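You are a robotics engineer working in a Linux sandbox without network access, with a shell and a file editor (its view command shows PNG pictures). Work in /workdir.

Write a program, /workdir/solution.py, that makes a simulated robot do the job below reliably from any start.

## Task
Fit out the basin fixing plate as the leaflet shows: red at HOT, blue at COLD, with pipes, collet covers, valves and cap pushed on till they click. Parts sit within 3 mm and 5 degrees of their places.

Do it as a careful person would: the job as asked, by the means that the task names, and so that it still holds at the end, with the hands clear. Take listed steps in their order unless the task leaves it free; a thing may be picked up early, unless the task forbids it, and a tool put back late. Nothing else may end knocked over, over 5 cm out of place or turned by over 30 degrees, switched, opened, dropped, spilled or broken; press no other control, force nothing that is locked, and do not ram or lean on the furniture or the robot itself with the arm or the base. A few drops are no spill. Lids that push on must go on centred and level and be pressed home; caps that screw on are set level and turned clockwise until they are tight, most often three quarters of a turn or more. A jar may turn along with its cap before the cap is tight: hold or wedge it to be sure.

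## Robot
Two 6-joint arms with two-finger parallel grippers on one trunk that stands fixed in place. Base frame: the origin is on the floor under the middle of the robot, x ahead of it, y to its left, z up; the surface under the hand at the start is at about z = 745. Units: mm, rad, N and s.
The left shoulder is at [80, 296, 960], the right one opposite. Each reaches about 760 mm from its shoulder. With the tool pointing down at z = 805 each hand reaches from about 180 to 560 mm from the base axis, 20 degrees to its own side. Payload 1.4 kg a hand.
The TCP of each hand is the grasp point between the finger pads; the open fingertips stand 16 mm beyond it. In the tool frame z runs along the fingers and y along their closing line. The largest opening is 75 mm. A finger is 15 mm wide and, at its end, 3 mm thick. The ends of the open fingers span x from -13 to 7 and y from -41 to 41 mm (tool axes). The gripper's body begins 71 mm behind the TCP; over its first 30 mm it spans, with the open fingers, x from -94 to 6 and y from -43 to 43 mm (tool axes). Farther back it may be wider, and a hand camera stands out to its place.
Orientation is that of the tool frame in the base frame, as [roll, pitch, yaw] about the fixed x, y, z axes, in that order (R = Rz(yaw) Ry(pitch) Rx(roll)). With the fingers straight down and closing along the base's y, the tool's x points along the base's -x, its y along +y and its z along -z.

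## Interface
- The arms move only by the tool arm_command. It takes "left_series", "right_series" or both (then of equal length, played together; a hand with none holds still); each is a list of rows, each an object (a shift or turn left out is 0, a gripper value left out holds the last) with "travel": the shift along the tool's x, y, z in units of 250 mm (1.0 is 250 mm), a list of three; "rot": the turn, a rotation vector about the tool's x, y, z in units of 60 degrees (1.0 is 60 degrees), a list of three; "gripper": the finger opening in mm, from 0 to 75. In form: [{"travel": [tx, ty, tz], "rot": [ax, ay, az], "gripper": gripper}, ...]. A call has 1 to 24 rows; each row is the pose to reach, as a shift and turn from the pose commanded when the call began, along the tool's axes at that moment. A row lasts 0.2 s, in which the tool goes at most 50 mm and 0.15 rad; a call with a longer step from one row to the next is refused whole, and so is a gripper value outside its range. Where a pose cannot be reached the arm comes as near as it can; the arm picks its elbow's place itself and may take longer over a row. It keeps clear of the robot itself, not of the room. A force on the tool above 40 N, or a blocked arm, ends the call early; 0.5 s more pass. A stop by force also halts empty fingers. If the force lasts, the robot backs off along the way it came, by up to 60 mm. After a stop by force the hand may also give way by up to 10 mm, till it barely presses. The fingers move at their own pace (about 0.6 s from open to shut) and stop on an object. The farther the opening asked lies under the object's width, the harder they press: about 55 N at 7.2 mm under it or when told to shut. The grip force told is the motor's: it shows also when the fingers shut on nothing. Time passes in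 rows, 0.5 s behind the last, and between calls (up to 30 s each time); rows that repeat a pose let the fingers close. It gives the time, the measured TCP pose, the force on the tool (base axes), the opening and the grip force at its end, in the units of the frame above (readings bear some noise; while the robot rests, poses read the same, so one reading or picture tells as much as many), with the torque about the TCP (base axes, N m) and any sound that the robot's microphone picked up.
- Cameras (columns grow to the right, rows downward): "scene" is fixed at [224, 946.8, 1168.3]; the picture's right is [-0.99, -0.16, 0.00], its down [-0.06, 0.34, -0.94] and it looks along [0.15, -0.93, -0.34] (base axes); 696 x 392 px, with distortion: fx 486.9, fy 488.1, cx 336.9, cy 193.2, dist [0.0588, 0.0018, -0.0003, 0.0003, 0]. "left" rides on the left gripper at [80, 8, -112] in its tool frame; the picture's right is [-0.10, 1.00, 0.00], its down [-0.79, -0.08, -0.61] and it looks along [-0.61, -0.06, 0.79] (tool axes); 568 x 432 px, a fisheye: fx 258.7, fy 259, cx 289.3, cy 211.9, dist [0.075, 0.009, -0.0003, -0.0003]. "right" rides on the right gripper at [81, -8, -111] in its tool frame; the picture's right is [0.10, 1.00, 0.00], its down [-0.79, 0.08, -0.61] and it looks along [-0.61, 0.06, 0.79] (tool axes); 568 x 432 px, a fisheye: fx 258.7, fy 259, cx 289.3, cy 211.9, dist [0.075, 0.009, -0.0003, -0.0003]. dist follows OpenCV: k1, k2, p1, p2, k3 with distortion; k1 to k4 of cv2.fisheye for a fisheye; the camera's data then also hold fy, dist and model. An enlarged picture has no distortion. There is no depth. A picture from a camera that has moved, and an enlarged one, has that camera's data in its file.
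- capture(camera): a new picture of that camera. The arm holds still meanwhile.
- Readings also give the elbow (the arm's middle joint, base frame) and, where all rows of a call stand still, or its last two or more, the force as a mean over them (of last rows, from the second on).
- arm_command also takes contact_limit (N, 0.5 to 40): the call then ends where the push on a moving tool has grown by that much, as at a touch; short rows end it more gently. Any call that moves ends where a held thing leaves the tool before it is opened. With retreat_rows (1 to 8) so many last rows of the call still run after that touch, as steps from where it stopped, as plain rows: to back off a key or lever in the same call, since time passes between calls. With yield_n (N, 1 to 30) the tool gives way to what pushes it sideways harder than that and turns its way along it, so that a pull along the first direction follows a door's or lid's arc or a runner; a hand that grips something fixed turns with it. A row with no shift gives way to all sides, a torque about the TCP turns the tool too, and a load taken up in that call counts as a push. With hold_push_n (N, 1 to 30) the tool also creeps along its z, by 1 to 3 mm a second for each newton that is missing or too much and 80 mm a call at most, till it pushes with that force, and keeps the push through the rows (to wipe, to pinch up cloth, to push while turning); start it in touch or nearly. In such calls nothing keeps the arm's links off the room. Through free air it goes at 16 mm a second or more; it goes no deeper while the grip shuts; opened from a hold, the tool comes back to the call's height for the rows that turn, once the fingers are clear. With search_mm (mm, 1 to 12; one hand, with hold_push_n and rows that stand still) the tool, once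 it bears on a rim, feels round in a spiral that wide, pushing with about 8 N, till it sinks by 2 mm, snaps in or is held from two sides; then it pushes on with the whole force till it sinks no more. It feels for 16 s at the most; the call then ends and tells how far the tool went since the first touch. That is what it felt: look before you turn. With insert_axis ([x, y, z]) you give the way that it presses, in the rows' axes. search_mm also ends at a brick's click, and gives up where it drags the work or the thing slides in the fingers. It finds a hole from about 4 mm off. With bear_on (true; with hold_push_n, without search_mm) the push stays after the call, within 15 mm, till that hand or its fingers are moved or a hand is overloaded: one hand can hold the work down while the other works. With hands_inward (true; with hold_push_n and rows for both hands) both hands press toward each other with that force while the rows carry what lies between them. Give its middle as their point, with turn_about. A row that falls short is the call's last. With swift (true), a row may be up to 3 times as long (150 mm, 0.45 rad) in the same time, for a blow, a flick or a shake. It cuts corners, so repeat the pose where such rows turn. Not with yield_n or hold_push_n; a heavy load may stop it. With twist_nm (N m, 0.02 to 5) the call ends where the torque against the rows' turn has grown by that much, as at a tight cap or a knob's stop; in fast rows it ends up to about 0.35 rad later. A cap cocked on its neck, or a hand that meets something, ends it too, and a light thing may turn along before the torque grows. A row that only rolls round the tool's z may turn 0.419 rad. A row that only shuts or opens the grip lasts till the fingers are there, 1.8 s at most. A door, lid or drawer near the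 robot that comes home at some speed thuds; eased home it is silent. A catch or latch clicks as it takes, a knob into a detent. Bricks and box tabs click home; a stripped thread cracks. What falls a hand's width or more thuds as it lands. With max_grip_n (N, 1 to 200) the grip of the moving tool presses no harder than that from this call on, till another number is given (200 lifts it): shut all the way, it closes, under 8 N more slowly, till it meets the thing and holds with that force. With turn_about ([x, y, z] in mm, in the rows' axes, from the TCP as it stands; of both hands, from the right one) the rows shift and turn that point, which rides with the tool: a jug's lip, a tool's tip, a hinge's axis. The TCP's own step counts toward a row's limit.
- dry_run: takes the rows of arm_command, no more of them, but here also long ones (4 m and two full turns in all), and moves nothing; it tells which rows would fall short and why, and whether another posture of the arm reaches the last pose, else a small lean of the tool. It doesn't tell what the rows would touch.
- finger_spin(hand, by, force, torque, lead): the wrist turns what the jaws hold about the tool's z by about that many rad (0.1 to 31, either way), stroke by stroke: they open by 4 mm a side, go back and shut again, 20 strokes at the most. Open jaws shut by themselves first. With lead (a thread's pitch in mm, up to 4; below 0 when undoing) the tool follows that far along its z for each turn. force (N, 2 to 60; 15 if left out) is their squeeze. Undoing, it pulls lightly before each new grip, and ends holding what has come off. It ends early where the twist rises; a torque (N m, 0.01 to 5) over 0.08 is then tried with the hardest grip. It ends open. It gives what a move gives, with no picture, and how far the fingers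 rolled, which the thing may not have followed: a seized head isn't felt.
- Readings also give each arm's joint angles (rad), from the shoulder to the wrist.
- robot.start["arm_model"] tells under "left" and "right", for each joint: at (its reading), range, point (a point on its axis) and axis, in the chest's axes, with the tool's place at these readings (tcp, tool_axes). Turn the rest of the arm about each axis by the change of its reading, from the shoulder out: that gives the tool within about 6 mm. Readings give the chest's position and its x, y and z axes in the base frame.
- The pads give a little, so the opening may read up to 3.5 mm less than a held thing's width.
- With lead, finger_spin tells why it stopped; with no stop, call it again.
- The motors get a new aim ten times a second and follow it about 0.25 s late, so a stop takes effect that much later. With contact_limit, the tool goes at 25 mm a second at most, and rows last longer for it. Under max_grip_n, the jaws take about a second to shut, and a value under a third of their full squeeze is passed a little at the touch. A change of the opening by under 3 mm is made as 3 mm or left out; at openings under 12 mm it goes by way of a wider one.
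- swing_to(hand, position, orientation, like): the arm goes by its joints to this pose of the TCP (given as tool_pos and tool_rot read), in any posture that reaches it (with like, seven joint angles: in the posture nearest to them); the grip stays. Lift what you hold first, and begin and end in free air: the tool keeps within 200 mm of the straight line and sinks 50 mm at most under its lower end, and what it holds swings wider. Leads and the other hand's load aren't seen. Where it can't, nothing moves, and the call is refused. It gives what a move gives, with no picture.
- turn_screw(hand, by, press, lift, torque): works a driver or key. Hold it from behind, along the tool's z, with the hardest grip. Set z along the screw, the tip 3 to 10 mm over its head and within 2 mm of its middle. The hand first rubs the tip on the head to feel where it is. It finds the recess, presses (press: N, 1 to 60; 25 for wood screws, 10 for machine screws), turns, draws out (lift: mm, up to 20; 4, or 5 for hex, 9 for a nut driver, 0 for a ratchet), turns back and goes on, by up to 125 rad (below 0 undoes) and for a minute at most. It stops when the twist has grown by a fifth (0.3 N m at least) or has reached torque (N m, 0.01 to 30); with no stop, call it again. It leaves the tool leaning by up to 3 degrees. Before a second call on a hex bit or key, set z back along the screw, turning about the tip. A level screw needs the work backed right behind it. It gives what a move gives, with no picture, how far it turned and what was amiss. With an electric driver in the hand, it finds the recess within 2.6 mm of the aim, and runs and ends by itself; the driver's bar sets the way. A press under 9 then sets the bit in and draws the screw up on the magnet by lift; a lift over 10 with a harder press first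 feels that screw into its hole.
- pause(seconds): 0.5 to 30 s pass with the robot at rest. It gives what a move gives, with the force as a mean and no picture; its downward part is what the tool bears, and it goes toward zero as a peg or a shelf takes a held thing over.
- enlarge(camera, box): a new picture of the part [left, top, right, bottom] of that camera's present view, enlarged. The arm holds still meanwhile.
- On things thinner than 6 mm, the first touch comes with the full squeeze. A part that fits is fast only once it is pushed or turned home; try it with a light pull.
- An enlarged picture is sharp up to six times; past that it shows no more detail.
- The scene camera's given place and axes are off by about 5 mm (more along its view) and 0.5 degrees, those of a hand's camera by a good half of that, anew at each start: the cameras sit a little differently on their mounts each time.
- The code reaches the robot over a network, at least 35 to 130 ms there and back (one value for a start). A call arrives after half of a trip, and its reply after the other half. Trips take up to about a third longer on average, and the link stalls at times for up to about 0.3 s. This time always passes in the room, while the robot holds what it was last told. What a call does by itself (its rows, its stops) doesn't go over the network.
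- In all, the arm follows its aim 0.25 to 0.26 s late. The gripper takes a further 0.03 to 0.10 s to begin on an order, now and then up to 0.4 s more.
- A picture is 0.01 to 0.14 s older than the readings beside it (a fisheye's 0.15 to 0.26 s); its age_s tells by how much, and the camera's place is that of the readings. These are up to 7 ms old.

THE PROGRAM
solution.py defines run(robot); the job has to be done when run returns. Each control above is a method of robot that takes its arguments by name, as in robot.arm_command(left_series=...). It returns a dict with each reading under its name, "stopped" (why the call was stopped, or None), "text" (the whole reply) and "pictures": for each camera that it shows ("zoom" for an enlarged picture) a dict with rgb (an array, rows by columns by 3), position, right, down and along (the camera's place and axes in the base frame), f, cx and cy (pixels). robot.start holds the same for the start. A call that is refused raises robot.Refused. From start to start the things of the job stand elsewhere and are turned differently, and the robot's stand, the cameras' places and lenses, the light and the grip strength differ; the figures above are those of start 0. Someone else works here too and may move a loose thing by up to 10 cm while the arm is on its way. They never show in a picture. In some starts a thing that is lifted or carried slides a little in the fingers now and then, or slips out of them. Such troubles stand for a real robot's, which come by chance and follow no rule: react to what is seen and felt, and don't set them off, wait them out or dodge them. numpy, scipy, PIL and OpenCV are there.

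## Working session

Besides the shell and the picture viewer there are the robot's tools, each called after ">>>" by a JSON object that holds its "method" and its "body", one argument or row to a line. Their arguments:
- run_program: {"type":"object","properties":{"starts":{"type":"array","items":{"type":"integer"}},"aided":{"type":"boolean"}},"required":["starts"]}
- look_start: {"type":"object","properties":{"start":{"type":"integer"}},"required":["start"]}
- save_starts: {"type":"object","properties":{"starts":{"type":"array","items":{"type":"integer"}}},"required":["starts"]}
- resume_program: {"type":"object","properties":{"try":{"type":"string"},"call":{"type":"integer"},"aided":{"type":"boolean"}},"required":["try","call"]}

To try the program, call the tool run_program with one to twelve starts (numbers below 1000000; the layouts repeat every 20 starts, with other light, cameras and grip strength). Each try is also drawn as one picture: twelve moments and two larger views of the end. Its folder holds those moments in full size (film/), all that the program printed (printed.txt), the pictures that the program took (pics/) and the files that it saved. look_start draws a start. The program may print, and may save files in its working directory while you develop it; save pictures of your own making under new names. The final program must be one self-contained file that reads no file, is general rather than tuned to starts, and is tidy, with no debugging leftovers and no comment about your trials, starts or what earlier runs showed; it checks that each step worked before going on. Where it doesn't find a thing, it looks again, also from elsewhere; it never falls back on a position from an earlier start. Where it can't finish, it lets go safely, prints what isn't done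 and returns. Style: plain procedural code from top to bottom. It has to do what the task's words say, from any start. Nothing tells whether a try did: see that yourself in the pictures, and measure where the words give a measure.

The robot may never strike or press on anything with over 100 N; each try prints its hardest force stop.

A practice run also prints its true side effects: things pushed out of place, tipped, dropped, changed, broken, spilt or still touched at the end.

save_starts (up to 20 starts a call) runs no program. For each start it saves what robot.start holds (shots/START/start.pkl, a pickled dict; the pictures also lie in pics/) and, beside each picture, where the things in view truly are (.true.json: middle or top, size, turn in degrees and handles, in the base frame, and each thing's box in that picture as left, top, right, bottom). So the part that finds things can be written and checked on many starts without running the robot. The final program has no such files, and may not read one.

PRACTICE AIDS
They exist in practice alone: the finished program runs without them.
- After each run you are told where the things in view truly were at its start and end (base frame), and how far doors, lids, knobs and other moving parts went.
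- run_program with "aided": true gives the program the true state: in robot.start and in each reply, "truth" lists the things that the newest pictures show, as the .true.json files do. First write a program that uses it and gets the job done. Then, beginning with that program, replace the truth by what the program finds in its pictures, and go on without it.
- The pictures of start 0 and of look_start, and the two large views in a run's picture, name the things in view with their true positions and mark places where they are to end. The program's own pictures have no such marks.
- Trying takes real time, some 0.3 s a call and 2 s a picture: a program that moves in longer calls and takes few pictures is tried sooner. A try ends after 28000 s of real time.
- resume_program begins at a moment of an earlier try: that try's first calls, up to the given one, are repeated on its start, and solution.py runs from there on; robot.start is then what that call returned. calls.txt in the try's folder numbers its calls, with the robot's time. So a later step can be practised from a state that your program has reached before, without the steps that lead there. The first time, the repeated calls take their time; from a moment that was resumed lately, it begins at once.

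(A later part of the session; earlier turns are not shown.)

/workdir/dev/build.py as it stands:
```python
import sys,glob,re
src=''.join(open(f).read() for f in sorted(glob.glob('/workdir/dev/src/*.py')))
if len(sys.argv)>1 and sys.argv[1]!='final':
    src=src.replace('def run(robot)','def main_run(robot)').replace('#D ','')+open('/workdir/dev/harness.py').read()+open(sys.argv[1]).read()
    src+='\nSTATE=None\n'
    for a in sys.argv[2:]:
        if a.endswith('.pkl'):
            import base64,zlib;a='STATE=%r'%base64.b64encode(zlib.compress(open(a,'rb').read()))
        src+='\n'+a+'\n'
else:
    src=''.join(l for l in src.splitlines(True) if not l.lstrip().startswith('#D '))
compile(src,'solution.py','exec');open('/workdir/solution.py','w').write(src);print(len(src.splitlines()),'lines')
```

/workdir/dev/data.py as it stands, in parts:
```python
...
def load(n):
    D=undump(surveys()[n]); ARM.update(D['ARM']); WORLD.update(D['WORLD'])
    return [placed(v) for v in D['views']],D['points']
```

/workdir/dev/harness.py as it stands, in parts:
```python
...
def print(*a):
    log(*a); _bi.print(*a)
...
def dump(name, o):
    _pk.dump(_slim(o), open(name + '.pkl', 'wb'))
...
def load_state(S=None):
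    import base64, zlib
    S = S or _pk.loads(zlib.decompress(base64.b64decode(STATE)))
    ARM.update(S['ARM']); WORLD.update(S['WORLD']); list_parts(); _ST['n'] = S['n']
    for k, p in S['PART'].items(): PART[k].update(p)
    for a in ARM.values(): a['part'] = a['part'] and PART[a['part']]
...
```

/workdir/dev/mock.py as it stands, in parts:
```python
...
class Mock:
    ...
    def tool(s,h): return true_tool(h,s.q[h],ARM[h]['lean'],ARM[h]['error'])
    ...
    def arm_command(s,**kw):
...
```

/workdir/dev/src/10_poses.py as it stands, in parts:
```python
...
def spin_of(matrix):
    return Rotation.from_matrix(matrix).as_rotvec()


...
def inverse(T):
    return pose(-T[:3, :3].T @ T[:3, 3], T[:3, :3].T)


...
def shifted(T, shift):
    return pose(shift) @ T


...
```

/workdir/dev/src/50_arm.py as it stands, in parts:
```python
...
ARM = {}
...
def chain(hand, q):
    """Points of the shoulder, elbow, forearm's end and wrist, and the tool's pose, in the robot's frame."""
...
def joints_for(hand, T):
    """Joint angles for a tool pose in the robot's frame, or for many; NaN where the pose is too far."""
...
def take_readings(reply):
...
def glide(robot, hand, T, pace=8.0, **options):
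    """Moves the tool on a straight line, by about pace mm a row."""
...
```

```bash
cd /workdir && grep -v "variants\|spot \|found " runs/016_start0/log.txt | cut -c1-260 | head -150
```

```text
[49 0s] plan red pipe 3.87 [('left', 23, 'seat')] spots 2
[49 0s]    travel left (0, 0) 6.51 [25.1 25.1]
[52 143s]   confirm red pipe 0.65 0.8 [-50.7 191.6   4.1   0.4  -0.3] moved [2.7 3.9]
[53 145s]       settle 0 [-0.1 -0.3  0.1  3.7 -0.6  1.9]
[54 147s]       settle 1 [ 0.   0.3 -0.3  0.7 -0.2  0.8]
[55 150s]       settle 0 [ 0.  -0.1  0.4 -0.   1.4 -1.2]
[56 151s]       settle 1 [-0.7  0.1 -0.2 -1.  -0.9 -1. ]
[57 153s]       settle 2 [ 0.6 -0.2  0.4 -0.1  1.  -0.3]
[57 153s]   at grasp [-0.2 -1.  -0.3] 0.76 [-4.4  1.1  0.3]
[58 154s]    gripped [-50.9 189.8   4.3   0.5   0.3] F [-5.6  1.   1. ] lag [ -5.6  15.7 -12.8  12.6  -7.8  -8.6] w 13.9
[59 157s]    lifted [-53.  190.1  41.7   1.4   0.2] F [ 0.7 -0.3 -2.9] lag [ -3.7 -30.7 -11.6   4.4  -4.4  -4.8] w 13.9
[59 157s]    travel left (0, 0.3) 3.67 [18.1 25.1]
[61 164s]       settle 0 [ 0.   0.6 -0.  -4.5  1.3 -1.7]
[62 166s]       settle 1 [-0.2  0.1 -0.1 -1.7  0.1 -0. ]
[64 166s]   in hand [0.52, 0.52] shift [ 0.8  0.5 -0.1] turn [-0.   0.4 -1. ]
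[64 166s]   seat 0.52 [ 0.6  1.2  0.3 -0.1 -0. ] moved [0.3 0.9 0.3]
[64 166s]       settle 0 [-0.3 -0.4  0.7 -1.5  0.5 -9.5]
[65 168s]       settle 1 [-0.6 -1.3  0.7  0.6 -0.2 -0.8]
[66 170s]       settle 2 [-0.6 -1.2  0.7 -0.3  0.1 -1.2]
[67 172s]       settle 3 [-0.6 -1.1  0.7 -0.7  0.2 -0.3]
[68 174s]       settle 4 [-0.7 -1.6  0.7  1.9 -0.7 -0.5]
[69 176s]       settle 5 [-0.7 -1.6  0.7  1.8 -0.6 -0.5]
[70 178s]       settle 6 [-0.5 -0.8  0.7 -2.6  0.9 -1. ]
[71 180s]       settle 7 [-0.5 -0.9  0.7 -2.2  0.8 -1. ]
[72 182s]       settle 8 [-0.5 -0.9  0.7 -2.1  0.7 -0.8]
[73 183s]       settle 9 [-0.5 -1.   0.7 -1.6  0.6 -0.9]
[74 185s]       settle 10 [-0.8 -1.7  0.7  2.4 -0.8  0. ]
[75 187s]       settle 11 [-0.6 -1.3  0.7  0.   0.  -0.4]
[76 189s]   settled False [-0.1 -0.4  0.4]
[77 192s]   stroke 0 [-0.1 -0.4 -0.6]
[77 192s]    stroke [ 0.8 70.8 49.8  1.5 -0.6] F [-2.   1.5  3.5] lag [-1.3 37.5 -2.5 -3.6  0.5  8.4] w 13.9
[78 194s]       settle 0 [-0.6 -1.  -0.3  1.4 -2.4  7.3]
[79 196s]       settle 1 [-0.2 -1.1 -0.1  2.1 -0.5  8. ]
[80 197s]       settle 2 [-0.2 -0.7  0.2  0.9 -0.6  4.4]
[81 199s]       settle 3 [-0.1 -0.7 -0.   0.9 -0.2  4.2]
[84 201s]   in hand [0.6, 0.6] shift [0.3 0.4 0.5] turn [-0.1 -0.9 -1.4]
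[84 201s]   seat 0.57 [ 0.4  1.5  0.4 -0.1 -0. ] moved [0.1 1.3 0.4]
[84 201s]       settle 0 [  0.4   0.7   1.1   0.1   1.1 -10.8]
[85 204s]       settle 1 [ 0.   0.8 -0.1 -1.9 -0.8 -7.9]
[86 206s]       settle 2 [ 0.6  0.1  0.2  0.   2.2 -3.4]
[87 208s]       settle 3 [-0.   0.3 -0.  -1.3 -0.5 -3.5]
[88 209s]       settle 4 [ 0.1  0.  -0.7 -0.1 -0.2 -0.5]
[88 209s]   settled True [0.1 0.2 0.5]
[89 212s]   stroke 1 [ 0.3  0.2 -0.8]
[89 212s]    stroke [ 0.9 71.7 49.6  0.3 -0. ] F [-7.5  2.3  2.5] lag [-1.8 35.6  0.3 -6.1  5.7  9.1] w 13.9
[90 214s]       settle 0 [-0.2 -0.8 -0.7  3.8 -1.3  1.3]
[91 216s]       settle 1 [ 0.2  0.3 -0.7 -2.7  1.  -1.3]
[92 217s]       settle 2 [ 0.1  0.  -0.7 -0.9  0.3 -1.7]
[93 219s]       settle 3 [ 0.  -0.1 -0.6 -0.4  0.1 -1.5]
[94 221s]       settle 4 [-0.  -0.3 -0.6  0.1 -0.1 -0.1]
[94 221s]   settled True [-0.1  0.1  0.1]
[95 224s]   stroke 2 [ 0.6  0.2 -0.6]
[95 224s]    stroke [ 1.2 71.7 49.8  0.5 -0.2] F [-5.6  1.1  2.3] lag [-2.1 39.7 -0.5  1.6  1.1 -4. ] w 13.9
[96 226s]       settle 0 [-0.2 -0.8 -0.6 -0.3 -0.6 -1.1]
[97 227s]       settle 1 [-0.2 -1.   0.2  0.9 -0.5 -0.5]
[98 229s]       settle 2 [ 0.1 -0.7  0.  -0.7  0.8 -0.6]
[99 231s]       settle 3 [-0.2 -0.9  0.4  0.3  0.  -1.2]
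[100 233s]       settle 4 [-0.1 -0.8  0.4 -1.4  0.6  1.6]
[101 235s]       settle 5 [-0.4 -1.5  0.4  2.7 -0.8  2.5]
[102 237s]       settle 6 [-0.4 -1.4  0.5  2.4 -0.8  2.4]
[103 238s]       settle 7 [-0.2 -1.   0.4  0.6 -0.2  2.2]
[104 240s]       settle 8 [-0.2 -1.   0.5  0.7 -0.2  2.1]
[105 242s]       settle 9 [-0.2 -1.   0.5  0.6 -0.2  2.1]
[106 244s]       settle 10 [-0.2 -1.   0.5  0.7 -0.2  2. ]
[107 246s]       settle 11 [-0.2 -1.   0.5  0.5 -0.1  1.8]
[108 248s]   settled False [-0.5  0.1 -1.8]
[109 250s]   stroke 3 [-0.5 -0.2 -0.6]
[109 250s]    stroke [ 0.2 71.3 49.9  1.  -0.3] F [-4.9  0.9  0.8] lag [-1.7 20.8  2.6 -5.8  1.4  1.9] w 13.9
[110 252s]       settle 0 [ 0.   0.3 -0.3 -1.6 -0.9 -0.9]
[112 252s]   in hand [0.63, 0.63] shift [ 0.6 -0.2 -0.6] turn [ 0.   0.1 -0.5]
[112 252s]   seat 0.59 [ 0.4  0.9  0.2 -0.1  0. ] moved [0.1 0.6 0.2]
[112 252s]       settle 0 [ -0.    0.1   0.1  -1.4  -0.3 -10.1]
[113 255s]       settle 1 [ 0.3  0.5 -0.6 -4.2  1.2 -9.2]
[114 257s]       settle 2 [ 0.1 -0.4 -0.9 -1.6  0.7 -3.8]
[115 259s]       settle 3 [ 0.1 -0.4  0.1 -1.   0.8 -3.3]
[116 261s]       settle 4 [-0.2 -1.   0.5  0.4  0.   1.9]
[117 263s]       settle 5 [-0.3 -1.2  0.5  1.4 -0.4  1.8]
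[118 264s]       settle 6 [-0.3 -1.2  0.6  1.6 -0.3  2.4]
[119 266s]       settle 7 [-0.4 -1.2  1.   1.6 -0.7  2.6]
[120 268s]       settle 8 [-0.3 -1.2  0.7  1.5 -0.2  2.3]
[121 270s]       settle 9 [-0.4 -0.7  1.2 -0.8 -0.2  2.1]
[122 272s]       settle 10 [-0.2 -0.6  1.  -1.   0.3  1.1]
[123 274s]       settle 11 [-0.3 -1.3  0.6  2.8 -0.5  1.8]
[124 276s]   settled False [-1.4  0.6 -0.7]
[125 278s]   stroke 4 [ 1.5 -0.2  0.8]
[125 278s]    stroke [ 2.  70.6 51.   0.6 -0.3] F [-2.  -0.1  0.5] lag [-1.2 22.9  0.9 -5.1  2.1 -2.6] w 13.9
[126 280s]       settle 0 [-0.3 -0.7  1.1 -0.5  0.8 -1.9]
[127 282s]       settle 1 [-0.3 -0.7 -0.  -0.5  0.2 -2.3]
[128 284s]       settle 2 [-0.3 -0.7 -0.1 -0.6  0.2 -2.4]
[129 286s]       settle 3 [-0.3 -0.7 -0.1 -0.4  0.2 -2.1]
[130 288s]       settle 4 [-0.3 -0.7 -0.1 -0.5  0.2 -2.2]
[131 290s]       settle 5 [-0.3 -0.7 -0.1 -0.5  0.2 -2.2]
[132 291s]       settle 6 [-0.3 -0.7 -0.1 -0.3  0.1 -2. ]
[133 293s]       settle 7 [-0.3 -0.7 -0.1 -0.9  0.3 -2.2]
[134 295s]       settle 8 [-0.4 -0.9 -0.1 -0.3  0.1 -0.7]
[134 295s]   settled True [ 0.3 -0.1  0.7]
[135 298s]   stroke 5 [-0.2  1.  -2. ]
[135 298s]    stroke [ 0.3 71.8 48.1  1.3 -0.5] F [-10.5   3.2   1. ] lag [-2.5 33.6 -0.9 -2.8  3.   2.6] w 13.9
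[136 299s]       settle 0 [-0.7 -1.7 -0.1  2.7 -2.7  1.4]
[137 301s]       settle 1 [-0.3 -1.1 -0.  -1.1 -0.6 -0.2]
[138 303s]       settle 2 [ 0.1 -1.3 -0.9  0.3  0.7  0.3]
[139 305s]       settle 3 [-0.1 -1.3 -0.3  0.3 -0.1  0.4]
[140 307s]       settle 4 [-0.1 -1.3 -0.2  0.1 -0.2  0.3]
[141 309s]       settle 5 [-0.  -1.3 -0.4  0.2  0.2  0.3]
[142 311s]       settle 6 [-0.2 -1.3 -0.   0.1 -0.3  0.3]
[143 312s]       settle 7 [-0.1 -1.3 -0.3  0.1 -0.   0.2]
[144 314s]       settle 8 [-0.1 -1.3 -0.2  0.1 -0.2  0.4]
[145 316s]       settle 9 [-0.1 -1.3 -0.3  0.2 -0.   0.4]
[146 318s]       settle 10 [-0.1 -1.3 -0.3  0.1  0.   0.6]
[147 320s]       settle 11 [-0.1 -1.3 -0.3  0.1  0.   0.6]
[148 322s]   settled False [ 0.3  0.5 -0.3]
[149 324s]   stroke 6 [-0.1 -0.1 -1.8]
[149 324s]    stroke [ 0.4 70.7 48.4  1.5 -0.4] F [-6.4  1.7  2.5] lag [-3.  36.5 -2.7 -3.4 -1.  -5.4] w 13.9
[150 326s]       settle 0 [-0.  -0.4 -0.  -0.7 -0.5  6.7]
[151 328s]       settle 1 [ 0.4 -0.5  0.1 -0.6  1.5  5.9]
[152 330s]       settle 2 [-0.1 -1.1 -0.   3.3 -1.2  6.5]
[153 332s]       settle 3 [ 0.3  0.5 -0.1 -2.9  0.5 -1.5]
[156 334s]   in hand [0.68, 0.68] shift [ 0.3 -0.1  0.4] turn [-0.1 -0.3 -0.1]
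[156 334s]   seat 0.63 [-0.   0.9  0.1  0.   0. ] moved [-0.3  0.6  0.1]
[156 334s]       settle 0 [  0.5   0.6  -0.1  -1.7   0.8 -11.2]
[157 337s]       settle 1 [ 0.2 -0.1 -0.1 -0.9  0.5 -4.7]
[158 338s]       settle 2 [ 0.2  0.  -0.  -1.5  0.6 -4.5]
[159 340s]       settle 3 [ 0.2  0.  -0.  -1.4  0.5 -4.3]
[160 342s]       settle 4 [ 0.  -0.4  0.1 -0.7  0.2 -0.6]
[161 344s]       settle 5 [ 0.  -0.4  0.1 -0.5  0.1 -0.3]
[162 346s]       settle 6 [-0.2 -0.5  0.6  0.3 -0.8  0.5]
[163 348s]       settle 7 [ 0.  -0.6 -0.1  0.4  0.1 -0.1]
[163 348s]   settled True [-0.4 -0.1  0.1]
[164 350s]   stroke 7 [-0.9  0.1 -6.3]
[164 350s]    stroke [-0.8 70.9 43.8  1.3 -0.1] F [-1.4  0.9  1.8] lag [-2.6 27.9 -2.4 13.6  0.2  8. ] w 13.9
[165 353s]    down [ 0.4 71.6 29.8  0.2 -0. ] F [ 8.8 -2.8  3.2] lag [  3.2 -14.7  22.2 -21.9  12.5 -11.8] w 13.9
[166 355s]    press 10 [-0.4 71.9 29.3  0.4 -0.1] F [-4.   2.5  8.9] lag [ 1.1 62.5 36.9 50.7  0.5  3.1] w 13.9
[167 356s]    press 16 [-2.4 72.6 27.3  0.7 -0.2] F [-2.6  0.2 15.1] lag [  0.7 101.   52.3  79.9  -3.8   2.8] w 13.9
[168 358s]    >> arm_command {} None ['heard: snap']
[168 358s]    press 22 [-3.9 73.2 26.4  1.1 -0.4] F [-5.3  0.9 19.4] lag [  0.6 131.4  77.8  97.   -4.7   3.4] w 13.9
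[169 360s]    eased [ 0.1 71.7 28.5  0.4 -0.1] F [-3.5  1.7  1.7] lag [-2.2  1.6  0.6  3.8  2.6 -1. ] w 13.9
[173 364s]   home? red pipe 0.6 [-1.5  2.6  1.5  0.6 -0.7] twist -14.62
[173 364s] plan red pipe 3.86 [('left', 23, 'seat')] spots 2
[173 364s]    travel left (0, 0) 5.02 [13.5 16.3]
[176 370s]   confirm red pipe 0.72 0.78 [-0.1 71.2 29.1 -0.1 -0.3] moved [2.  2.1]
[177 372s]       settle 0 [ 0.   0.3 -0.3 -0.3 -1.2 -3.9]
[178 374s]       settle 1 [ 0.1  0.1  0.2 -0.6 -0.3 -1.2]
[179 377s]       settle 0 [-0.2  0.  -0.2  0.4 -1.4 -1.2]
[180 378s]       settle 1 [-0.  -0.2 -0.1  0.6 -0.5  0.9]
[181 380s]       settle 2 [ 0.2 -0.1 -0.   0.3  0.4  1.5]
[182 382s]       settle 3 [ 0.3 -0.1 -0.   0.1  0.6  0.8]
[183 384s]       settle 4 [ 0.1  0.1 -0.2 -0.6  0.  -0. ]
[183 384s]   at grasp [-0.5  0.1  0.2] 0.2 [-1.2 -0.3 -1.6]
[184 385s]    gripped [-0.3 71.4 28.5 -0.  -0.2] F [ 2.3 -1.5  0.1] lag [ -2.6 -12.4  -7.2  -3.9  11.5   5.7] w 13.9
[185 387s]    down [-0.3 71.  28.7 -0.  -0.1] F [-5.1  1.5  1.1] lag [ -3.6  23.3 -17.  -14.  -13.8   4.3] w 13.9
```

View /workdir/runs/016_start0/film.png

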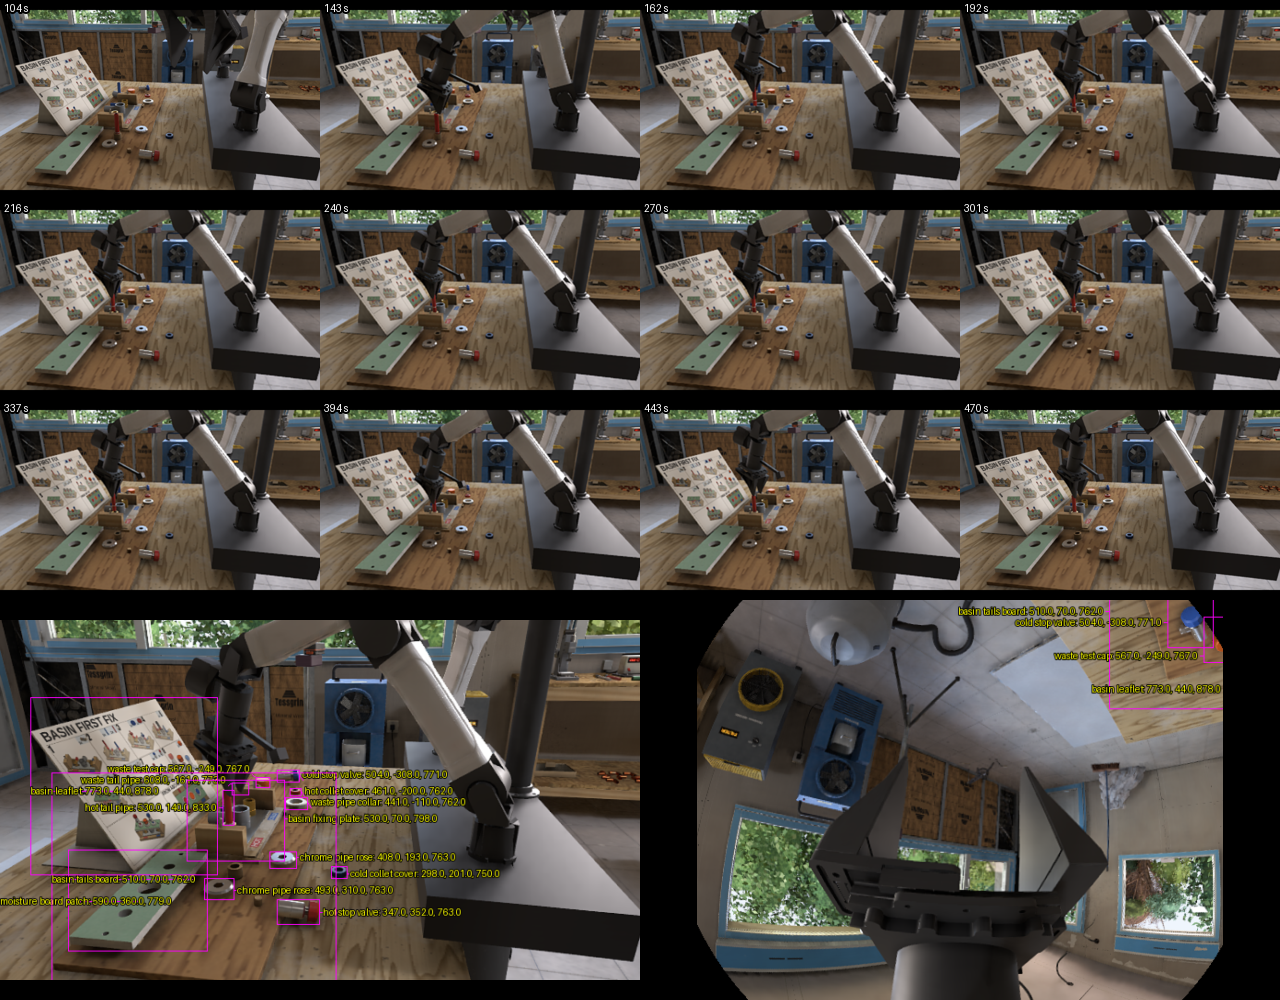

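```bash
cd /workdir && cat dev/vm.py; ls runs/016_start0/*.jpg; rm -f /tmp/m.png; python3 dev/vm.py 016_start0 hover 0:4 640
```

```text
import sys,glob,cv2,numpy as np
run=sys.argv[1];fs=sorted(glob.glob('/workdir/runs/'+run+'/v*.jpg'))
if len(sys.argv)>2: fs=[f for f in fs if any(k in f.split('/')[-1] for k in sys.argv[2].split(','))]
if len(sys.argv)>3: fs=eval('fs[%s]'%sys.argv[3])
S=int(sys.argv[4]) if len(sys.argv)>4 else 420;cols=min(len(fs),1700//S);M=np.zeros(((len(fs)+cols-1)//cols*S,cols*S,3),np.uint8)
for k,f in enumerate(fs):
    i=cv2.imread(f);s=S/max(i.shape[:2]);i=cv2.resize(i,None,fx=s,fy=s,interpolation=cv2.INTER_AREA)[:S,:S];i=(255*(i/255.)**.8).astype(np.uint8)
    cv2.putText(i,f.split('/')[-1][1:-4],(3,14),0,.5,(0,255,255));M[k//cols*S:k//cols*S+i.shape[0],k%cols*S:k%cols*S+i.shape[1]]=i
cv2.imwrite('/tmp/m.png',M)
runs/016_start0/v0052_confirm_left.jpg
runs/016_start0/v0052_confirm_scene.jpg
runs/016_start0/v0064_hover_left.jpg
runs/016_start0/v0064_hover_scene.jpg
runs/016_start0/v0084_hover_left.jpg
runs/016_start0/v0084_hover_scene.jpg
runs/016_start0/v0112_hover_left.jpg
runs/016_start0/v0112_hover_scene.jpg
runs/016_start0/v0156_hover_left.jpg
runs/016_start0/v0156_hover_scene.jpg
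runs/016_start0/v0173_home_left.jpg
runs/016_start0/v0173_home_scene.jpg
runs/016_start0/v0176_confirm_left.jpg
runs/016_start0/v0176_confirm_scene.jpg
runs/016_start0/v0195_home_left.jpg
runs/016_start0/v0195_home_scene.jpg
runs/016_start0/v0198_confirm_left.jpg
runs/016_start0/v0198_confirm_scene.jpg
runs/016_start0/v0214_home_left.jpg
runs/016_start0/v0214_home_scene.jpg
runs/016_start0/v0217_confirm_left.jpg
runs/016_start0/v0217_confirm_scene.jpg
runs/016_start0/v0233_home_left.jpg
runs/016_start0/v0233_home_scene.jpg
```

View /tmp/m.png

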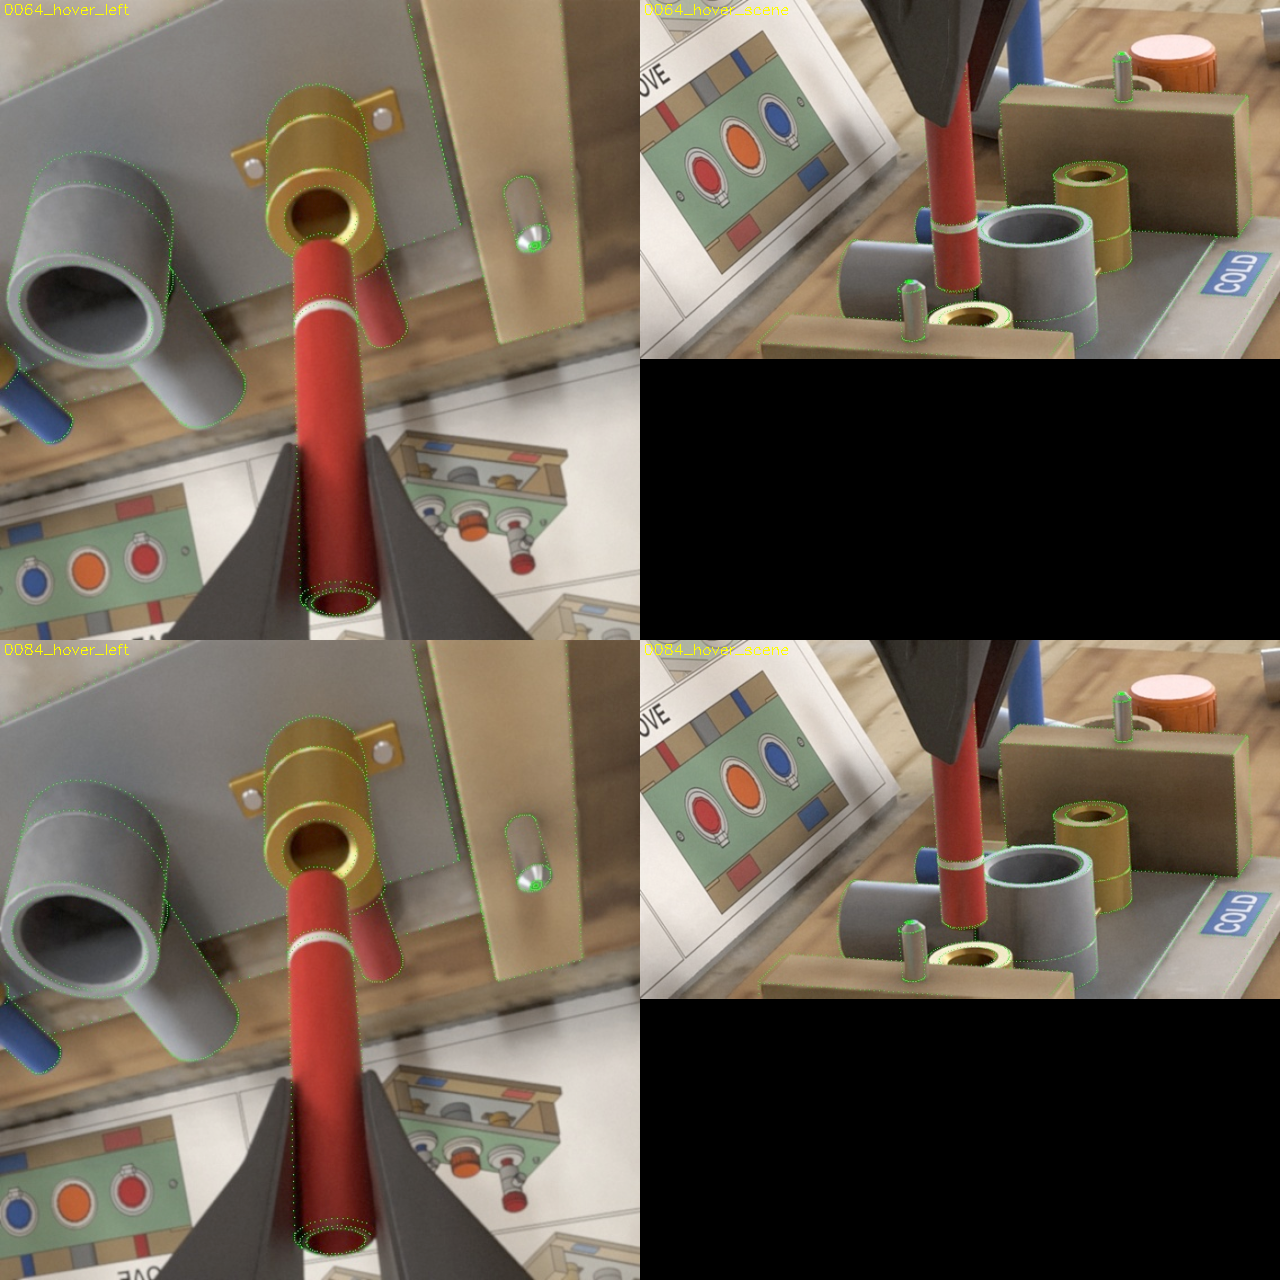

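```bash
cd /workdir && cat > dev/tr.py <<'E'
import pickle,sys,numpy as np
np.set_printoptions(precision=1,suppress=True,linewidth=220)
T=pickle.load(open('/workdir/runs/%s/trace.pkl'%sys.argv[1],'rb'))
a,b=int(sys.argv[2]),int(sys.argv[3])
js=[int(x)-1 for x in sys.argv[4]] if len(sys.argv)>4 else range(6)
for t in T:
    if a<=t['n']<=b:
        print('%3d %s'%(t['n'],t['hand'][0]),' | '.join('%6.1f %6.1f %5.1f'%(1000*t['want'][j],1000*(t['q']-t['start'])[j],1000*(t['aim']-t['q'])[j]) for j in js), '' if t['free'] else 'C')
E
python3 dev/tr.py 016_start0 50 135
```

```text
 50 l  997.7 1001.1   5.3 |  688.5  688.5  18.4 |   59.3   61.4   8.1 | -470.1 -472.3  -9.2 |   30.2   37.1   9.8 |  114.4  115.7  11.6 
 53 l    2.7    2.8   4.3 |   96.5   91.2  23.7 |  -27.4  -12.7 -26.3 |  -48.3  -52.4  -5.6 |   21.9   22.3  10.5 |   61.7   59.5  13.7 
 54 l    0.0    0.3   2.8 |   -3.0   -2.7 -16.8 |    0.0   -1.5 -15.8 |  -13.4   -9.7 -10.9 |    0.0    2.3   5.0 |    3.1    7.9   8.0 
 55 l   -2.8   -5.1  -7.0 |   48.6   51.2  19.6 |  -18.9  -22.1 -17.1 |  -24.0  -20.5 -13.0 |   -3.6   -9.3  -9.6 |   -8.1  -12.8 -10.7 
 56 l    0.0    0.8  -4.9 |    3.0    1.7  21.2 |    0.0   -0.8 -13.6 |    0.0   -2.6  -5.6 |    8.9   19.3   5.3 |    5.2    7.2  11.3 
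 57 l   -6.0   -7.3  -5.2 |    0.0   -1.0  16.3 |    0.0    2.1 -14.1 |    4.8    0.7  15.5 |  -20.9  -32.0  -7.1 |   -3.0   -8.7  -8.1 
 59 l    0.1   -0.4  -3.7 |  -58.9  -45.6 -30.7 |  -88.4  -95.7 -11.6 |  147.2  155.4   4.4 |    0.1   -0.7  -4.4 |    0.1   -0.6  -4.8 C
 60 l  223.9  231.2   1.1 |  265.2  263.3  24.0 | -582.2 -575.4 -25.6 |  287.2  298.4   1.3 |  -32.8  -36.2  -6.5 |  -87.4  -86.9 -10.3 
 61 l   -1.5   -0.6   0.7 |    6.8   13.5  15.6 |   59.8   44.3  13.0 |  -80.6  -83.1 -14.7 |    3.5   11.4  10.2 |   -0.3    0.6  -7.2 
 62 l    0.0   -0.0  -0.2 |    0.0    0.8  10.2 |    0.0    3.2   0.5 |   15.3    7.1  15.9 |    0.0    1.1   6.2 |    0.0    0.3  -4.7 
 65 l    0.0    0.0  -0.9 |   19.8   17.0  21.2 |    0.0    1.7  -2.4 |   -4.3   -3.6 -11.5 |    0.0   -0.2   4.8 |    0.0    0.4  -3.2 
 66 l    0.0    0.2  -1.5 |    3.0    1.9  21.1 |    0.0   -5.2   2.5 |   -3.0    2.3 -16.0 |    0.0   -0.2   3.7 |    0.0   -0.8  -0.9 
 67 l    0.0   -1.1  -0.7 |    3.0   -1.8  25.5 |    0.0    4.1  -3.3 |    0.0   -6.4  -3.6 |    0.0   -0.7   3.6 |    0.0   -0.2   0.1 
 68 l    0.0    0.3  -1.5 |    0.0    2.7  14.4 |    0.0   -4.4   1.1 |    3.0   13.7  -1.1 |    0.0    0.2   2.6 |    0.0    0.6   0.0 
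 69 l    0.0   -0.6  -1.2 |    0.0   -0.1  11.5 |    0.0   -0.0  -0.2 |   -6.5   -0.8 -25.9 |    0.0   -0.1   2.1 |    0.0   -0.6   1.1 
 70 l    0.0   -0.9  -0.6 |    0.0   -0.9  10.4 |    0.0    1.2  -2.3 |   -6.1  -16.4 -13.2 |    0.0   -1.4   3.1 |    0.0    0.6   0.7 
 71 l    0.0   -0.4  -0.7 |    0.0   -0.0   8.6 |    0.0   -0.6  -2.0 |    8.5    2.7  11.8 |    0.0   -0.3   2.7 |    0.0   -0.3   1.4 
 72 l    0.0    0.1  -1.3 |    0.0   -0.5   7.9 |    0.0    0.8  -3.2 |    7.5   -0.4  16.9 |    0.0    0.0   2.1 |    0.0    0.1   1.4 
 73 l    0.0   -0.7  -0.9 |    0.0    0.3   6.5 |    0.0   -0.9  -2.4 |    6.9    2.5  18.3 |    0.0   -0.4   2.1 |    0.0   -0.6   2.1 
 74 l    0.0    0.8  -2.1 |    0.0   -0.5   6.5 |    0.0    1.5  -4.1 |    5.3   12.2   9.6 |    0.0    1.2   0.4 |    0.0    1.1   0.9 
 75 l    0.0    0.8  -2.9 |    0.0   -1.2   7.1 |    0.0    1.5  -5.4 |   -8.1  -10.2  -8.5 |    0.0    1.0  -0.5 |    0.0    0.5   0.8 
 76 l    0.0   -1.0  -1.7 |    0.0   -0.2   6.5 |    0.0    0.5  -5.2 |    0.0   -0.5  -4.9 |    0.0   -2.1   2.0 |    3.0    5.7  11.3 
 77 l    0.0   -0.6  -1.3 |   22.5    9.5  37.5 |    0.0   -2.2  -2.5 |    0.0    0.8  -3.6 |    0.0    1.1   0.5 |    0.0   -0.4   8.4 C
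 78 l    1.0    1.1  -2.6 |  -48.6  -28.3 -35.8 |   41.4   28.0  20.4 |  -20.5  -10.0 -20.0 |    3.1   11.1   5.4 |   12.1   14.9   9.8 C
 79 l    0.0   -1.3  -1.2 |  -15.1   -0.2 -28.4 |    0.0    2.9   0.8 |    0.0   -2.9  -2.9 |   -8.4  -12.8  -9.8 |   -3.0   -2.2 -13.9 
 80 l    0.0    0.2  -1.8 |  -16.3   -7.2 -31.5 |    0.0   -0.6   0.1 |    0.0    0.9  -2.3 |    0.0    0.4  -7.0 |   -3.2   -6.6  -9.6 
 81 l    0.0    0.1  -2.0 |   -8.9    0.2 -36.9 |    0.0   -0.6  -0.3 |    0.0    0.4  -1.4 |    0.0    0.4  -4.9 |    3.6    6.7  11.4 
 82 l    0.0   -0.1  -2.0 |   -8.5  -10.4 -31.5 |    0.0    0.1  -1.3 |    0.0    0.2  -0.7 |    0.0   -0.4  -2.8 |    0.0    1.5   6.5 
 85 l    0.0    0.6  -2.7 |   23.3    9.9  19.2 |    0.0   -1.5  -0.4 |   -9.8   -6.7 -12.8 |    9.1   18.9   5.8 |   17.2   16.5  12.7 
 86 l    0.0   -0.7  -1.9 |   16.4    9.4  20.1 |    0.0   -0.3  -1.0 |   -3.0   -1.3 -13.0 |   -5.9  -19.3  -4.3 |    0.0   -0.3   9.1 
 87 l    0.0    0.3  -2.3 |    6.3    1.9  21.7 |    0.0   -3.5   1.8 |    0.0    2.6 -11.6 |    8.8   17.1   9.7 |    0.0    0.3   6.2 
 88 l    0.0    0.5  -2.8 |    7.3    4.3  22.9 |    0.0    3.7  -3.5 |    0.0   -3.1  -5.4 |    0.0    0.5   6.3 |   11.8   12.0  12.2 
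 89 l    0.0   -0.9  -1.8 |   22.5    8.6  35.6 |    0.0   -3.7   0.3 |    0.0    2.0  -6.1 |    0.0   -1.2   5.7 |    0.0   -0.5   9.1 C
 90 l    0.0   -0.2  -1.8 |   -2.4   -2.4 -16.2 |  -16.1   -7.9 -21.5 |   18.3   17.3  10.8 |   -0.1   -0.9   5.0 |   -0.2    0.1   6.3 C
 91 l    0.0    0.6  -2.5 |    0.0   -0.5  -8.4 |    0.0   -4.9  -5.4 |  -12.9  -17.6  -8.6 |    0.0    1.8   1.9 |    0.0    1.4   3.1 
 92 l    0.0   -1.0  -1.5 |    0.0    1.4  -6.1 |    0.0   -2.6  -2.2 |    9.2   10.0  12.1 |    0.0   -2.4   3.9 |   -3.0   -3.4 -12.7 
 93 l    0.0    0.4  -2.1 |    4.3    1.8  24.8 |    0.0   -1.6  -0.9 |    0.0    3.0   5.7 |    0.0    1.1   1.8 |    0.0   -1.4  -7.3 
 94 l    0.0    0.3  -2.4 |    3.0    1.8  24.8 |    0.0    2.6  -4.2 |    0.0   -2.4   6.7 |    0.0   -0.1   1.5 |    0.0    0.4  -5.6 
 95 l    0.0   -0.3  -2.1 |   22.5    7.1  39.7 |    0.0   -3.5  -0.5 |    0.0    3.4   1.6 |    0.0    0.0   1.1 |    0.0   -0.0  -4.0 C
 96 l    0.0   -0.1  -2.1 |   -2.2   -1.2 -14.7 |  -16.4  -15.7 -14.0 |   18.4   18.9  11.6 |   -0.0    0.0   0.9 |    0.1    1.0  -3.9 C
 97 l    0.0    0.2  -2.3 |    0.0   -1.2  -5.0 |    0.0    2.6 -12.9 |    0.0    0.9   7.5 |   -5.3   -7.9 -10.2 |   -9.1  -13.9  -8.4 
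 98 l    0.0   -0.1  -2.3 |    0.0   -0.2  -1.4 |    0.0    1.0 -11.0 |   -3.0   -8.2  -5.8 |    0.0   -2.0  -5.0 |    3.2    6.3  12.3 
 99 l    0.0    0.3  -2.6 |    0.0    2.7  -1.8 |    0.0   -4.2  -4.6 |    3.0    8.8   9.7 |    0.0    1.1  -4.4 |   -7.6   -8.9 -11.1 
100 l    0.0    0.1  -2.6 |    3.0    7.1  20.2 |    0.0   -0.9  -3.3 |   -3.0   -9.2  -5.2 |    0.0    0.4  -3.3 |    0.0    0.0  -7.5 
101 l    0.0    0.0  -2.6 |   -4.0   -3.6 -16.5 |    0.0    3.9  -7.2 |    6.6   11.8  10.5 |    0.0    0.4  -2.5 |    0.0   -0.5  -4.5 
102 l    0.0   -0.9  -1.5 |   -4.5   -0.3 -19.8 |    0.0    0.4  -6.4 |   -7.1   -2.3 -15.5 |    0.0   -2.1   0.5 |    0.0   -1.0  -1.9 
103 l    0.0    0.6  -2.4 |   -4.5   -1.3 -21.3 |    0.0    2.7  -8.2 |   -6.2   -8.4 -11.0 |    0.0    1.2  -0.7 |    0.0    1.3  -2.4 
104 l    0.0   -0.4  -2.0 |   -4.6   -0.4 -24.3 |    0.0    0.2  -7.0 |    0.0    0.1  -8.1 |    0.0   -0.1  -0.2 |    0.0   -0.4  -1.0 
105 l    0.0    0.0  -2.1 |   -4.5   -0.0 -27.0 |    0.0   -0.3  -5.5 |    0.0    0.4  -6.3 |    0.0    0.0   0.1 |    0.0    0.0  -0.4 
106 l    0.0    0.3  -2.4 |   -4.3   -0.3 -29.3 |    0.0    0.6  -5.4 |    0.0   -0.2  -4.5 |    0.0    0.1   0.1 |    0.0    0.2  -0.3 
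107 l    0.0   -0.1  -2.3 |   -4.4    0.5 -32.6 |    0.0   -0.8  -4.0 |    0.0    0.4  -3.8 |    0.0   -0.0   0.3 |    0.0   -0.1   0.2 
108 l    0.0    0.0  -2.3 |   -3.8    0.0 -34.6 |    0.0    0.0  -3.8 |    0.0    0.0  -2.9 |    0.0    0.0   0.4 |    0.0    0.0   0.4 
109 l    0.0   -0.6  -1.7 |   22.5    6.7  20.8 |    0.0   -6.2   2.6 |    0.0    3.5  -5.8 |    0.0   -0.9   1.4 |    0.0   -1.4   1.9 C
110 l    3.2    5.9   3.5 |  -29.9  -32.8 -31.7 |    7.4    6.4   8.0 |    4.6    2.4  12.2 |    6.7   13.2   8.9 |   13.4   17.9   9.8 C
113 l    0.0   -0.2   0.7 |   21.1    4.8  21.6 |    0.0    1.1   2.6 |   -5.6  -13.0  -5.6 |    0.0    1.5   4.9 |    9.8   12.7  10.1 
114 l    0.0   -1.0   0.8 |   18.1   12.0  20.4 |    0.0   -3.4   4.2 |    5.2    7.4  12.8 |    0.0   -0.6   4.2 |    3.0    5.5   8.7 
115 l    0.0   -0.4   0.3 |    8.4   -0.1  26.5 |    0.0    2.1  -0.1 |    0.0   -0.8  10.4 |   -5.2   -9.8  -9.2 |  -19.6  -19.3 -15.9 
116 l    0.0   -1.9   1.5 |    6.9   10.9  19.2 |    0.0   -0.2  -0.9 |    0.0   -0.6   8.6 |    0.0   -0.7  -5.3 |   -5.2   -7.1 -13.4 
117 l    0.0    1.8  -1.4 |   -3.5    0.1 -21.0 |    0.0   -2.0   0.4 |    0.0    6.1   0.6 |    0.0    1.5  -4.8 |    0.0   -0.1  -9.9 
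118 l    0.0   -2.5   0.8 |   -3.3   -1.6 -21.2 |    0.0    2.7  -3.4 |   -3.2   -3.3  -9.7 |    0.0   -2.2  -0.7 |    0.0   -1.5  -6.1 
119 l    0.0   -0.5   0.4 |   -4.7   -0.2 -24.4 |    0.0    0.3  -3.7 |   -3.0    0.1 -12.4 |    0.0    1.0  -1.1 |   -3.0   -6.2 -10.9 
120 l    0.0    0.8  -1.2 |   -5.0    0.6 -28.2 |    0.0   -1.1  -2.4 |   -3.2    0.5 -14.9 |    0.0    1.4  -1.7 |    3.4    7.4   9.2 
121 l    0.0   -1.2  -0.3 |   -4.4   -2.2 -28.4 |    0.0    3.4  -6.2 |   -3.0  -10.2  -6.3 |    0.0   -0.8   0.0 |   -3.0  -11.9  -6.3 
122 l    0.0    0.1  -1.0 |   -4.9   -2.1 -29.9 |    0.0   -0.0  -5.3 |    4.6    0.0  18.5 |    0.0    0.5  -0.0 |    7.4    6.6  16.8 
123 l    0.0    0.1  -1.5 |   -3.0   -0.7 -31.1 |    0.0    2.0  -6.7 |    4.6   11.9   9.4 |    0.0    0.7  -0.4 |    3.0    7.2  11.8 
124 l    0.0    0.1  -1.8 |   -3.0    1.7 -34.9 |    0.0   -3.6  -2.0 |   -7.8   -1.9 -17.0 |    0.0    0.1   0.1 |   -5.1  -10.5  -6.6 
125 l    0.0   -0.7  -1.2 |   22.5    3.9  22.9 |    0.0   -3.3   0.9 |    0.0   -5.8  -5.1 |    0.0   -1.7   2.1 |    0.0   -0.9  -2.6 C
126 l    0.1    0.3  -1.9 |   -2.0   -6.6 -29.3 |  -16.8   -4.5 -25.6 |   18.7    9.2  18.3 |    0.1    1.3   0.6 |    0.2    0.3  -0.9 C
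127 l    0.0   -0.2  -1.9 |    4.1    1.9   8.3 |    0.0   -1.3  -9.0 |    0.0    2.3   2.3 |    7.3    9.3  11.9 |   16.7   19.9  13.9 
128 l    0.0    0.2  -2.2 |    4.4    0.2  10.9 |    0.0   -0.3  -7.0 |    0.0    0.1   0.5 |    0.0    0.1   8.6 |    0.0    0.2  10.3 
129 l    0.0    0.1  -2.3 |    4.6   -0.4  14.1 |    0.0    1.2  -7.1 |    0.0   -0.7   0.1 |    0.0    0.0   6.3 |    0.0    0.1   8.0 
130 l    0.0   -0.1  -2.2 |    3.8    0.5  15.6 |    0.0   -0.5  -5.4 |    0.0   -0.0  -0.8 |    0.0   -0.0   4.8 |    0.0   -0.1   6.4 
131 l    0.0    0.0  -2.2 |    4.2    0.0  18.3 |    0.0    0.0  -4.8 |    0.0    0.0  -1.5 |    0.0    0.0   3.7 |    0.0    0.0   5.3 
132 l    0.0    0.1  -2.3 |    4.2   -0.5  21.3 |    0.0    0.8  -5.2 |    0.0   -0.4  -1.7 |    0.0    0.0   2.9 |    0.0    0.1   4.4 
133 l    0.0    0.1  -2.4 |    3.6    2.2  21.0 |    0.0   -3.9  -0.7 |    0.0    1.7  -3.8 |    0.0    0.0   2.3 |    0.0    0.1   3.8 
134 l    0.0   -0.2  -2.2 |    4.9    3.7  21.4 |    0.0   -1.5  -0.0 |    0.0    1.7  -5.3 |    0.0   -0.6   2.5 |    0.0   -0.0   3.5 
135 l    0.0    0.3  -2.5 |   22.5    9.9  33.6 |    0.0   -0.1  -0.9 |    0.0   -1.9  -2.8 |    0.0   -0.9   3.0 |    0.0    0.6   2.6 C
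```

```bash
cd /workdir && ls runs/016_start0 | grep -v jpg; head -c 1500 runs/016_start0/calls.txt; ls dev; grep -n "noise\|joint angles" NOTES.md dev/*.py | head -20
```

```text
calls.txt
film
film.png
log.txt
pics
printed.txt
solution.py
state_end_233.pkl
state_over_red_pipe_60.pkl
state_red_pipe_173.pkl
state_red_pipe_195.pkl
state_red_pipe_214.pkl
state_red_pipe_49.pkl
trace.pkl
1 4.0 s arm_command
2 7.1 s arm_command
3 11.0 s arm_command
4 11.1 s capture
5 15.0 s arm_command
6 15.2 s capture
7 20.7 s arm_command
8 21.9 s arm_command
9 22.1 s capture
10 25.9 s arm_command
11 26.1 s capture
12 29.2 s arm_command
13 29.3 s capture
14 32.0 s arm_command
15 32.1 s capture
16 36.4 s arm_command
17 36.5 s capture
18 42.0 s arm_command
19 44.5 s arm_command
20 44.6 s capture
21 48.2 s arm_command
22 48.4 s capture
23 51.5 s arm_command
24 51.6 s capture
25 55.2 s arm_command
26 59.1 s arm_command
27 59.3 s capture
28 63.1 s arm_command
29 63.3 s capture
30 68.8 s arm_command
31 70.2 s arm_command
32 70.4 s capture
33 74.3 s arm_command
34 74.4 s capture
35 77.5 s arm_command
36 77.6 s capture
37 80.3 s arm_command
38 80.5 s capture
39 84.7 s arm_command
40 84.8 s capture
41 90.3 s arm_command
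42 92.8 s arm_command
43 92.9 s capture
44 96.6 s arm_command
45 96.7 s capture
46 99.8 s arm_command
47 99.9 s capture
48 103.6 s arm_command
49 133.8 s enlarge
50 142.6 s arm_command
51 142.7 s enlarge
52 142.9 s enlarge
53 145.3 s arm_command
54 147.2 s arm_command
55 149.5 s arm_command
56 151.3 s arm_command
57 153.2 s arm_command
58 154.2 s arm_command
59 157.3 s arm_command
60 161.7 s arm_command
61 164.0 s arm_command
62 165.8 s arm_command
63 166.0 s enlarge
64 166.2 s enlarge
65 168.5 s arm_command
66 170.4 s arm_command
67 172.2 s arm_command
68 174.1 s arm_command
69 176.0 s arm_command
70 177.8 s arm_command
71 179.7 s arm_command
72 181.6 s arm_command
73b.sh
ba.py
ba2.py
ba3.py
base.py
build.py
c1.py
c2.py
c3.py
c4.py
c4a.py
c5.py
c6.py
c7.py
c8.py
d1.py
d2.py
d3.py
d4.py
d5.py
d6.py
data.py
dims1.py
dims2.py
dims3.py
harness.py
kin.py
kin0.py
lib.py
mock.py
mont.py
ortho.py
p1.py
p2.py
scenecams.pkl
src
t_all.py
t_cal.py
t_settle.py
t_survey.py
tr.py
vm.py
x1.py
x2.py
x_common.py
dev/ba2.py:19:    print(h[0],tp.round(0),'dTCP',(t-tp).round(1),'w',w.round(1),'wtool',(tR.T@w).round(1),np.delete(v['rd'][h+'_joint angles'],2))
dev/ba3.py:30:print(np.array([np.r_[v['q']-np.delete(v['rd'][v['h']+'_joint angles'],2)]*1000 for v in V]).std(0))
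```

```bash
cd /workdir && cat > dev/x3.py <<'E'
def dev_run(robot):
    load_state(); hand='left'; arm=ARM[hand]; R=[]
    glide(robot,hand,shifted(tool(hand),70*Z))
    base=joints_for(hand,arm['aim']); sg=np.array([1,1,-1,1,1,1.])
    def go(tag,ds,rest=4):
        steps=[chain(hand,base+sg*d/1000)[1] for d in ds]; steps+=steps[-1:]*rest
        moves=[inverse(arm['aim'])@T for T in steps]
        r=take_readings(robot.arm_command(left_series=[{"travel": (T[:3, 3] / 250).tolist(), "rot": (spin_of(T[:3, :3]) * 3 / np.pi).tolist()} for T in moves]))
        arm['aim']=steps[-1]; R.append(dict(tag=tag,aim=base+sg*ds[-1]/1000,**{k:v for k,v in r.items() if k.startswith('left') or k=='time_s'})); dump('sys',dict(R=R,sg=sg))
    d=-40; go('back',[-20,d])
    for k in range(3): go('hold',[d],10)
    for k in range(36): d+=2.5; go('up',[d])
    for k in range(3): go('hold',[d],10)
    for k in range(36): d-=2.5; go('down',[d])
    for a in (20,25,30,35,40,50,30,30):
        go('rev',[a]); go('rev',[-a])
    for n in (1,2,4,8,16):
        for rep in range(2):
            go('ramp%d'%n,list(np.linspace(-50,40,n+1)[1:])); go('ramp%d'%n,list(np.linspace(40,-50,n+1)[1:]))
    for c in (0,5,-5,2,0,8):
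        go('ring',[c+a*(-1)**k for k,a in enumerate(np.linspace(40,0,20))],3)
    for c in (0,5,-5,2,0,8):
        go('ring2',[c+a*(-1)**(k//2) for k,a in enumerate(np.linspace(40,0,22))],2)
E
python3 dev/build.py dev/x3.py runs/016_start0/state_over_red_pipe_60.pkl
```

```text
1828 lines
```

>>> {"method": "resume_program", "body": {
  "try": "016_start0",
  "call": 60
}}

```text
start 0: the program ran to its end; ended at 448 s after 128 calls; force stops 0; side effects: tails hot is still touched; picture: runs/017_start0/film.png
truly, at the start (base frame, mm): chrome pipe rose middle [493.0, 310.0, 763.0], turned -81.0 degrees; chrome pipe rose middle [408.0, 193.0, 763.0], turned -177.0 degrees; moisture board patch middle [590.0, 360.0, 779.0], turned -90.0 degrees; waste pipe collar middle [441.0, -110.0, 762.0], turned 96.0 degrees; hot tail pipe middle [480.0, 260.0, 807.0], turned -90.0 degrees; hot collet cover middle [461.0, -200.0, 762.0], turned -144.0 degrees; hot stop valve middle [347.0, 352.0, 763.0], turned -94.0 degrees; cold tail pipe middle [595.0, -120.0, 807.0], turned -90.0 degrees; cold collet cover middle [298.0, 201.0, 750.0], turned -66.0 degrees; cold stop valve middle [504.0, -308.0, 771.0], turned -58.0 degrees; waste tail pipe middle [608.0, -161.0, 773.0], turned -116.0 degrees; waste test cap middle [567.0, -249.0, 767.0], turned 144.0 degrees; basin fixing plate middle [530.0, 70.0, 798.0], turned -90.0 degrees; basin tails board middle [510.0, 70.0, 762.0], turned -90.0 degrees
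truly, at the end (base frame, mm): chrome pipe rose middle [493.0, 310.0, 763.0], turned -81.0 degrees; chrome pipe rose middle [408.0, 193.0, 763.0], turned -177.0 degrees; moisture board patch middle [590.0, 360.0, 779.0], turned -90.0 degrees; waste pipe collar middle [441.0, -110.0, 762.0], turned 96.0 degrees; hot tail pipe middle [529.0, 134.0, 944.0], turned -109.0 degrees; hot collet cover middle [461.0, -200.0, 762.0], turned -144.0 degrees; hot stop valve middle [347.0, 352.0, 763.0], turned -94.0 degrees; cold tail pipe middle [595.0, -120.0, 807.0], turned -90.0 degrees; cold collet cover middle [298.0, 201.0, 750.0], turned -66.0 degrees; cold stop valve middle [504.0, -308.0, 771.0], turned -58.0 degrees; waste tail pipe middle [608.0, -161.0, 773.0], turned -116.0 degrees; waste test cap middle [567.0, -249.0, 767.0], turned 144.0 degrees; basin fixing plate middle [530.0, 70.0, 798.0], turned -90.0 degrees; basin tails board middle [510.0, 70.0, 762.0], turned -90.0 degrees; basin leaflet middle [773.0, 44.0, 878.0], turned -91.0 degrees
```

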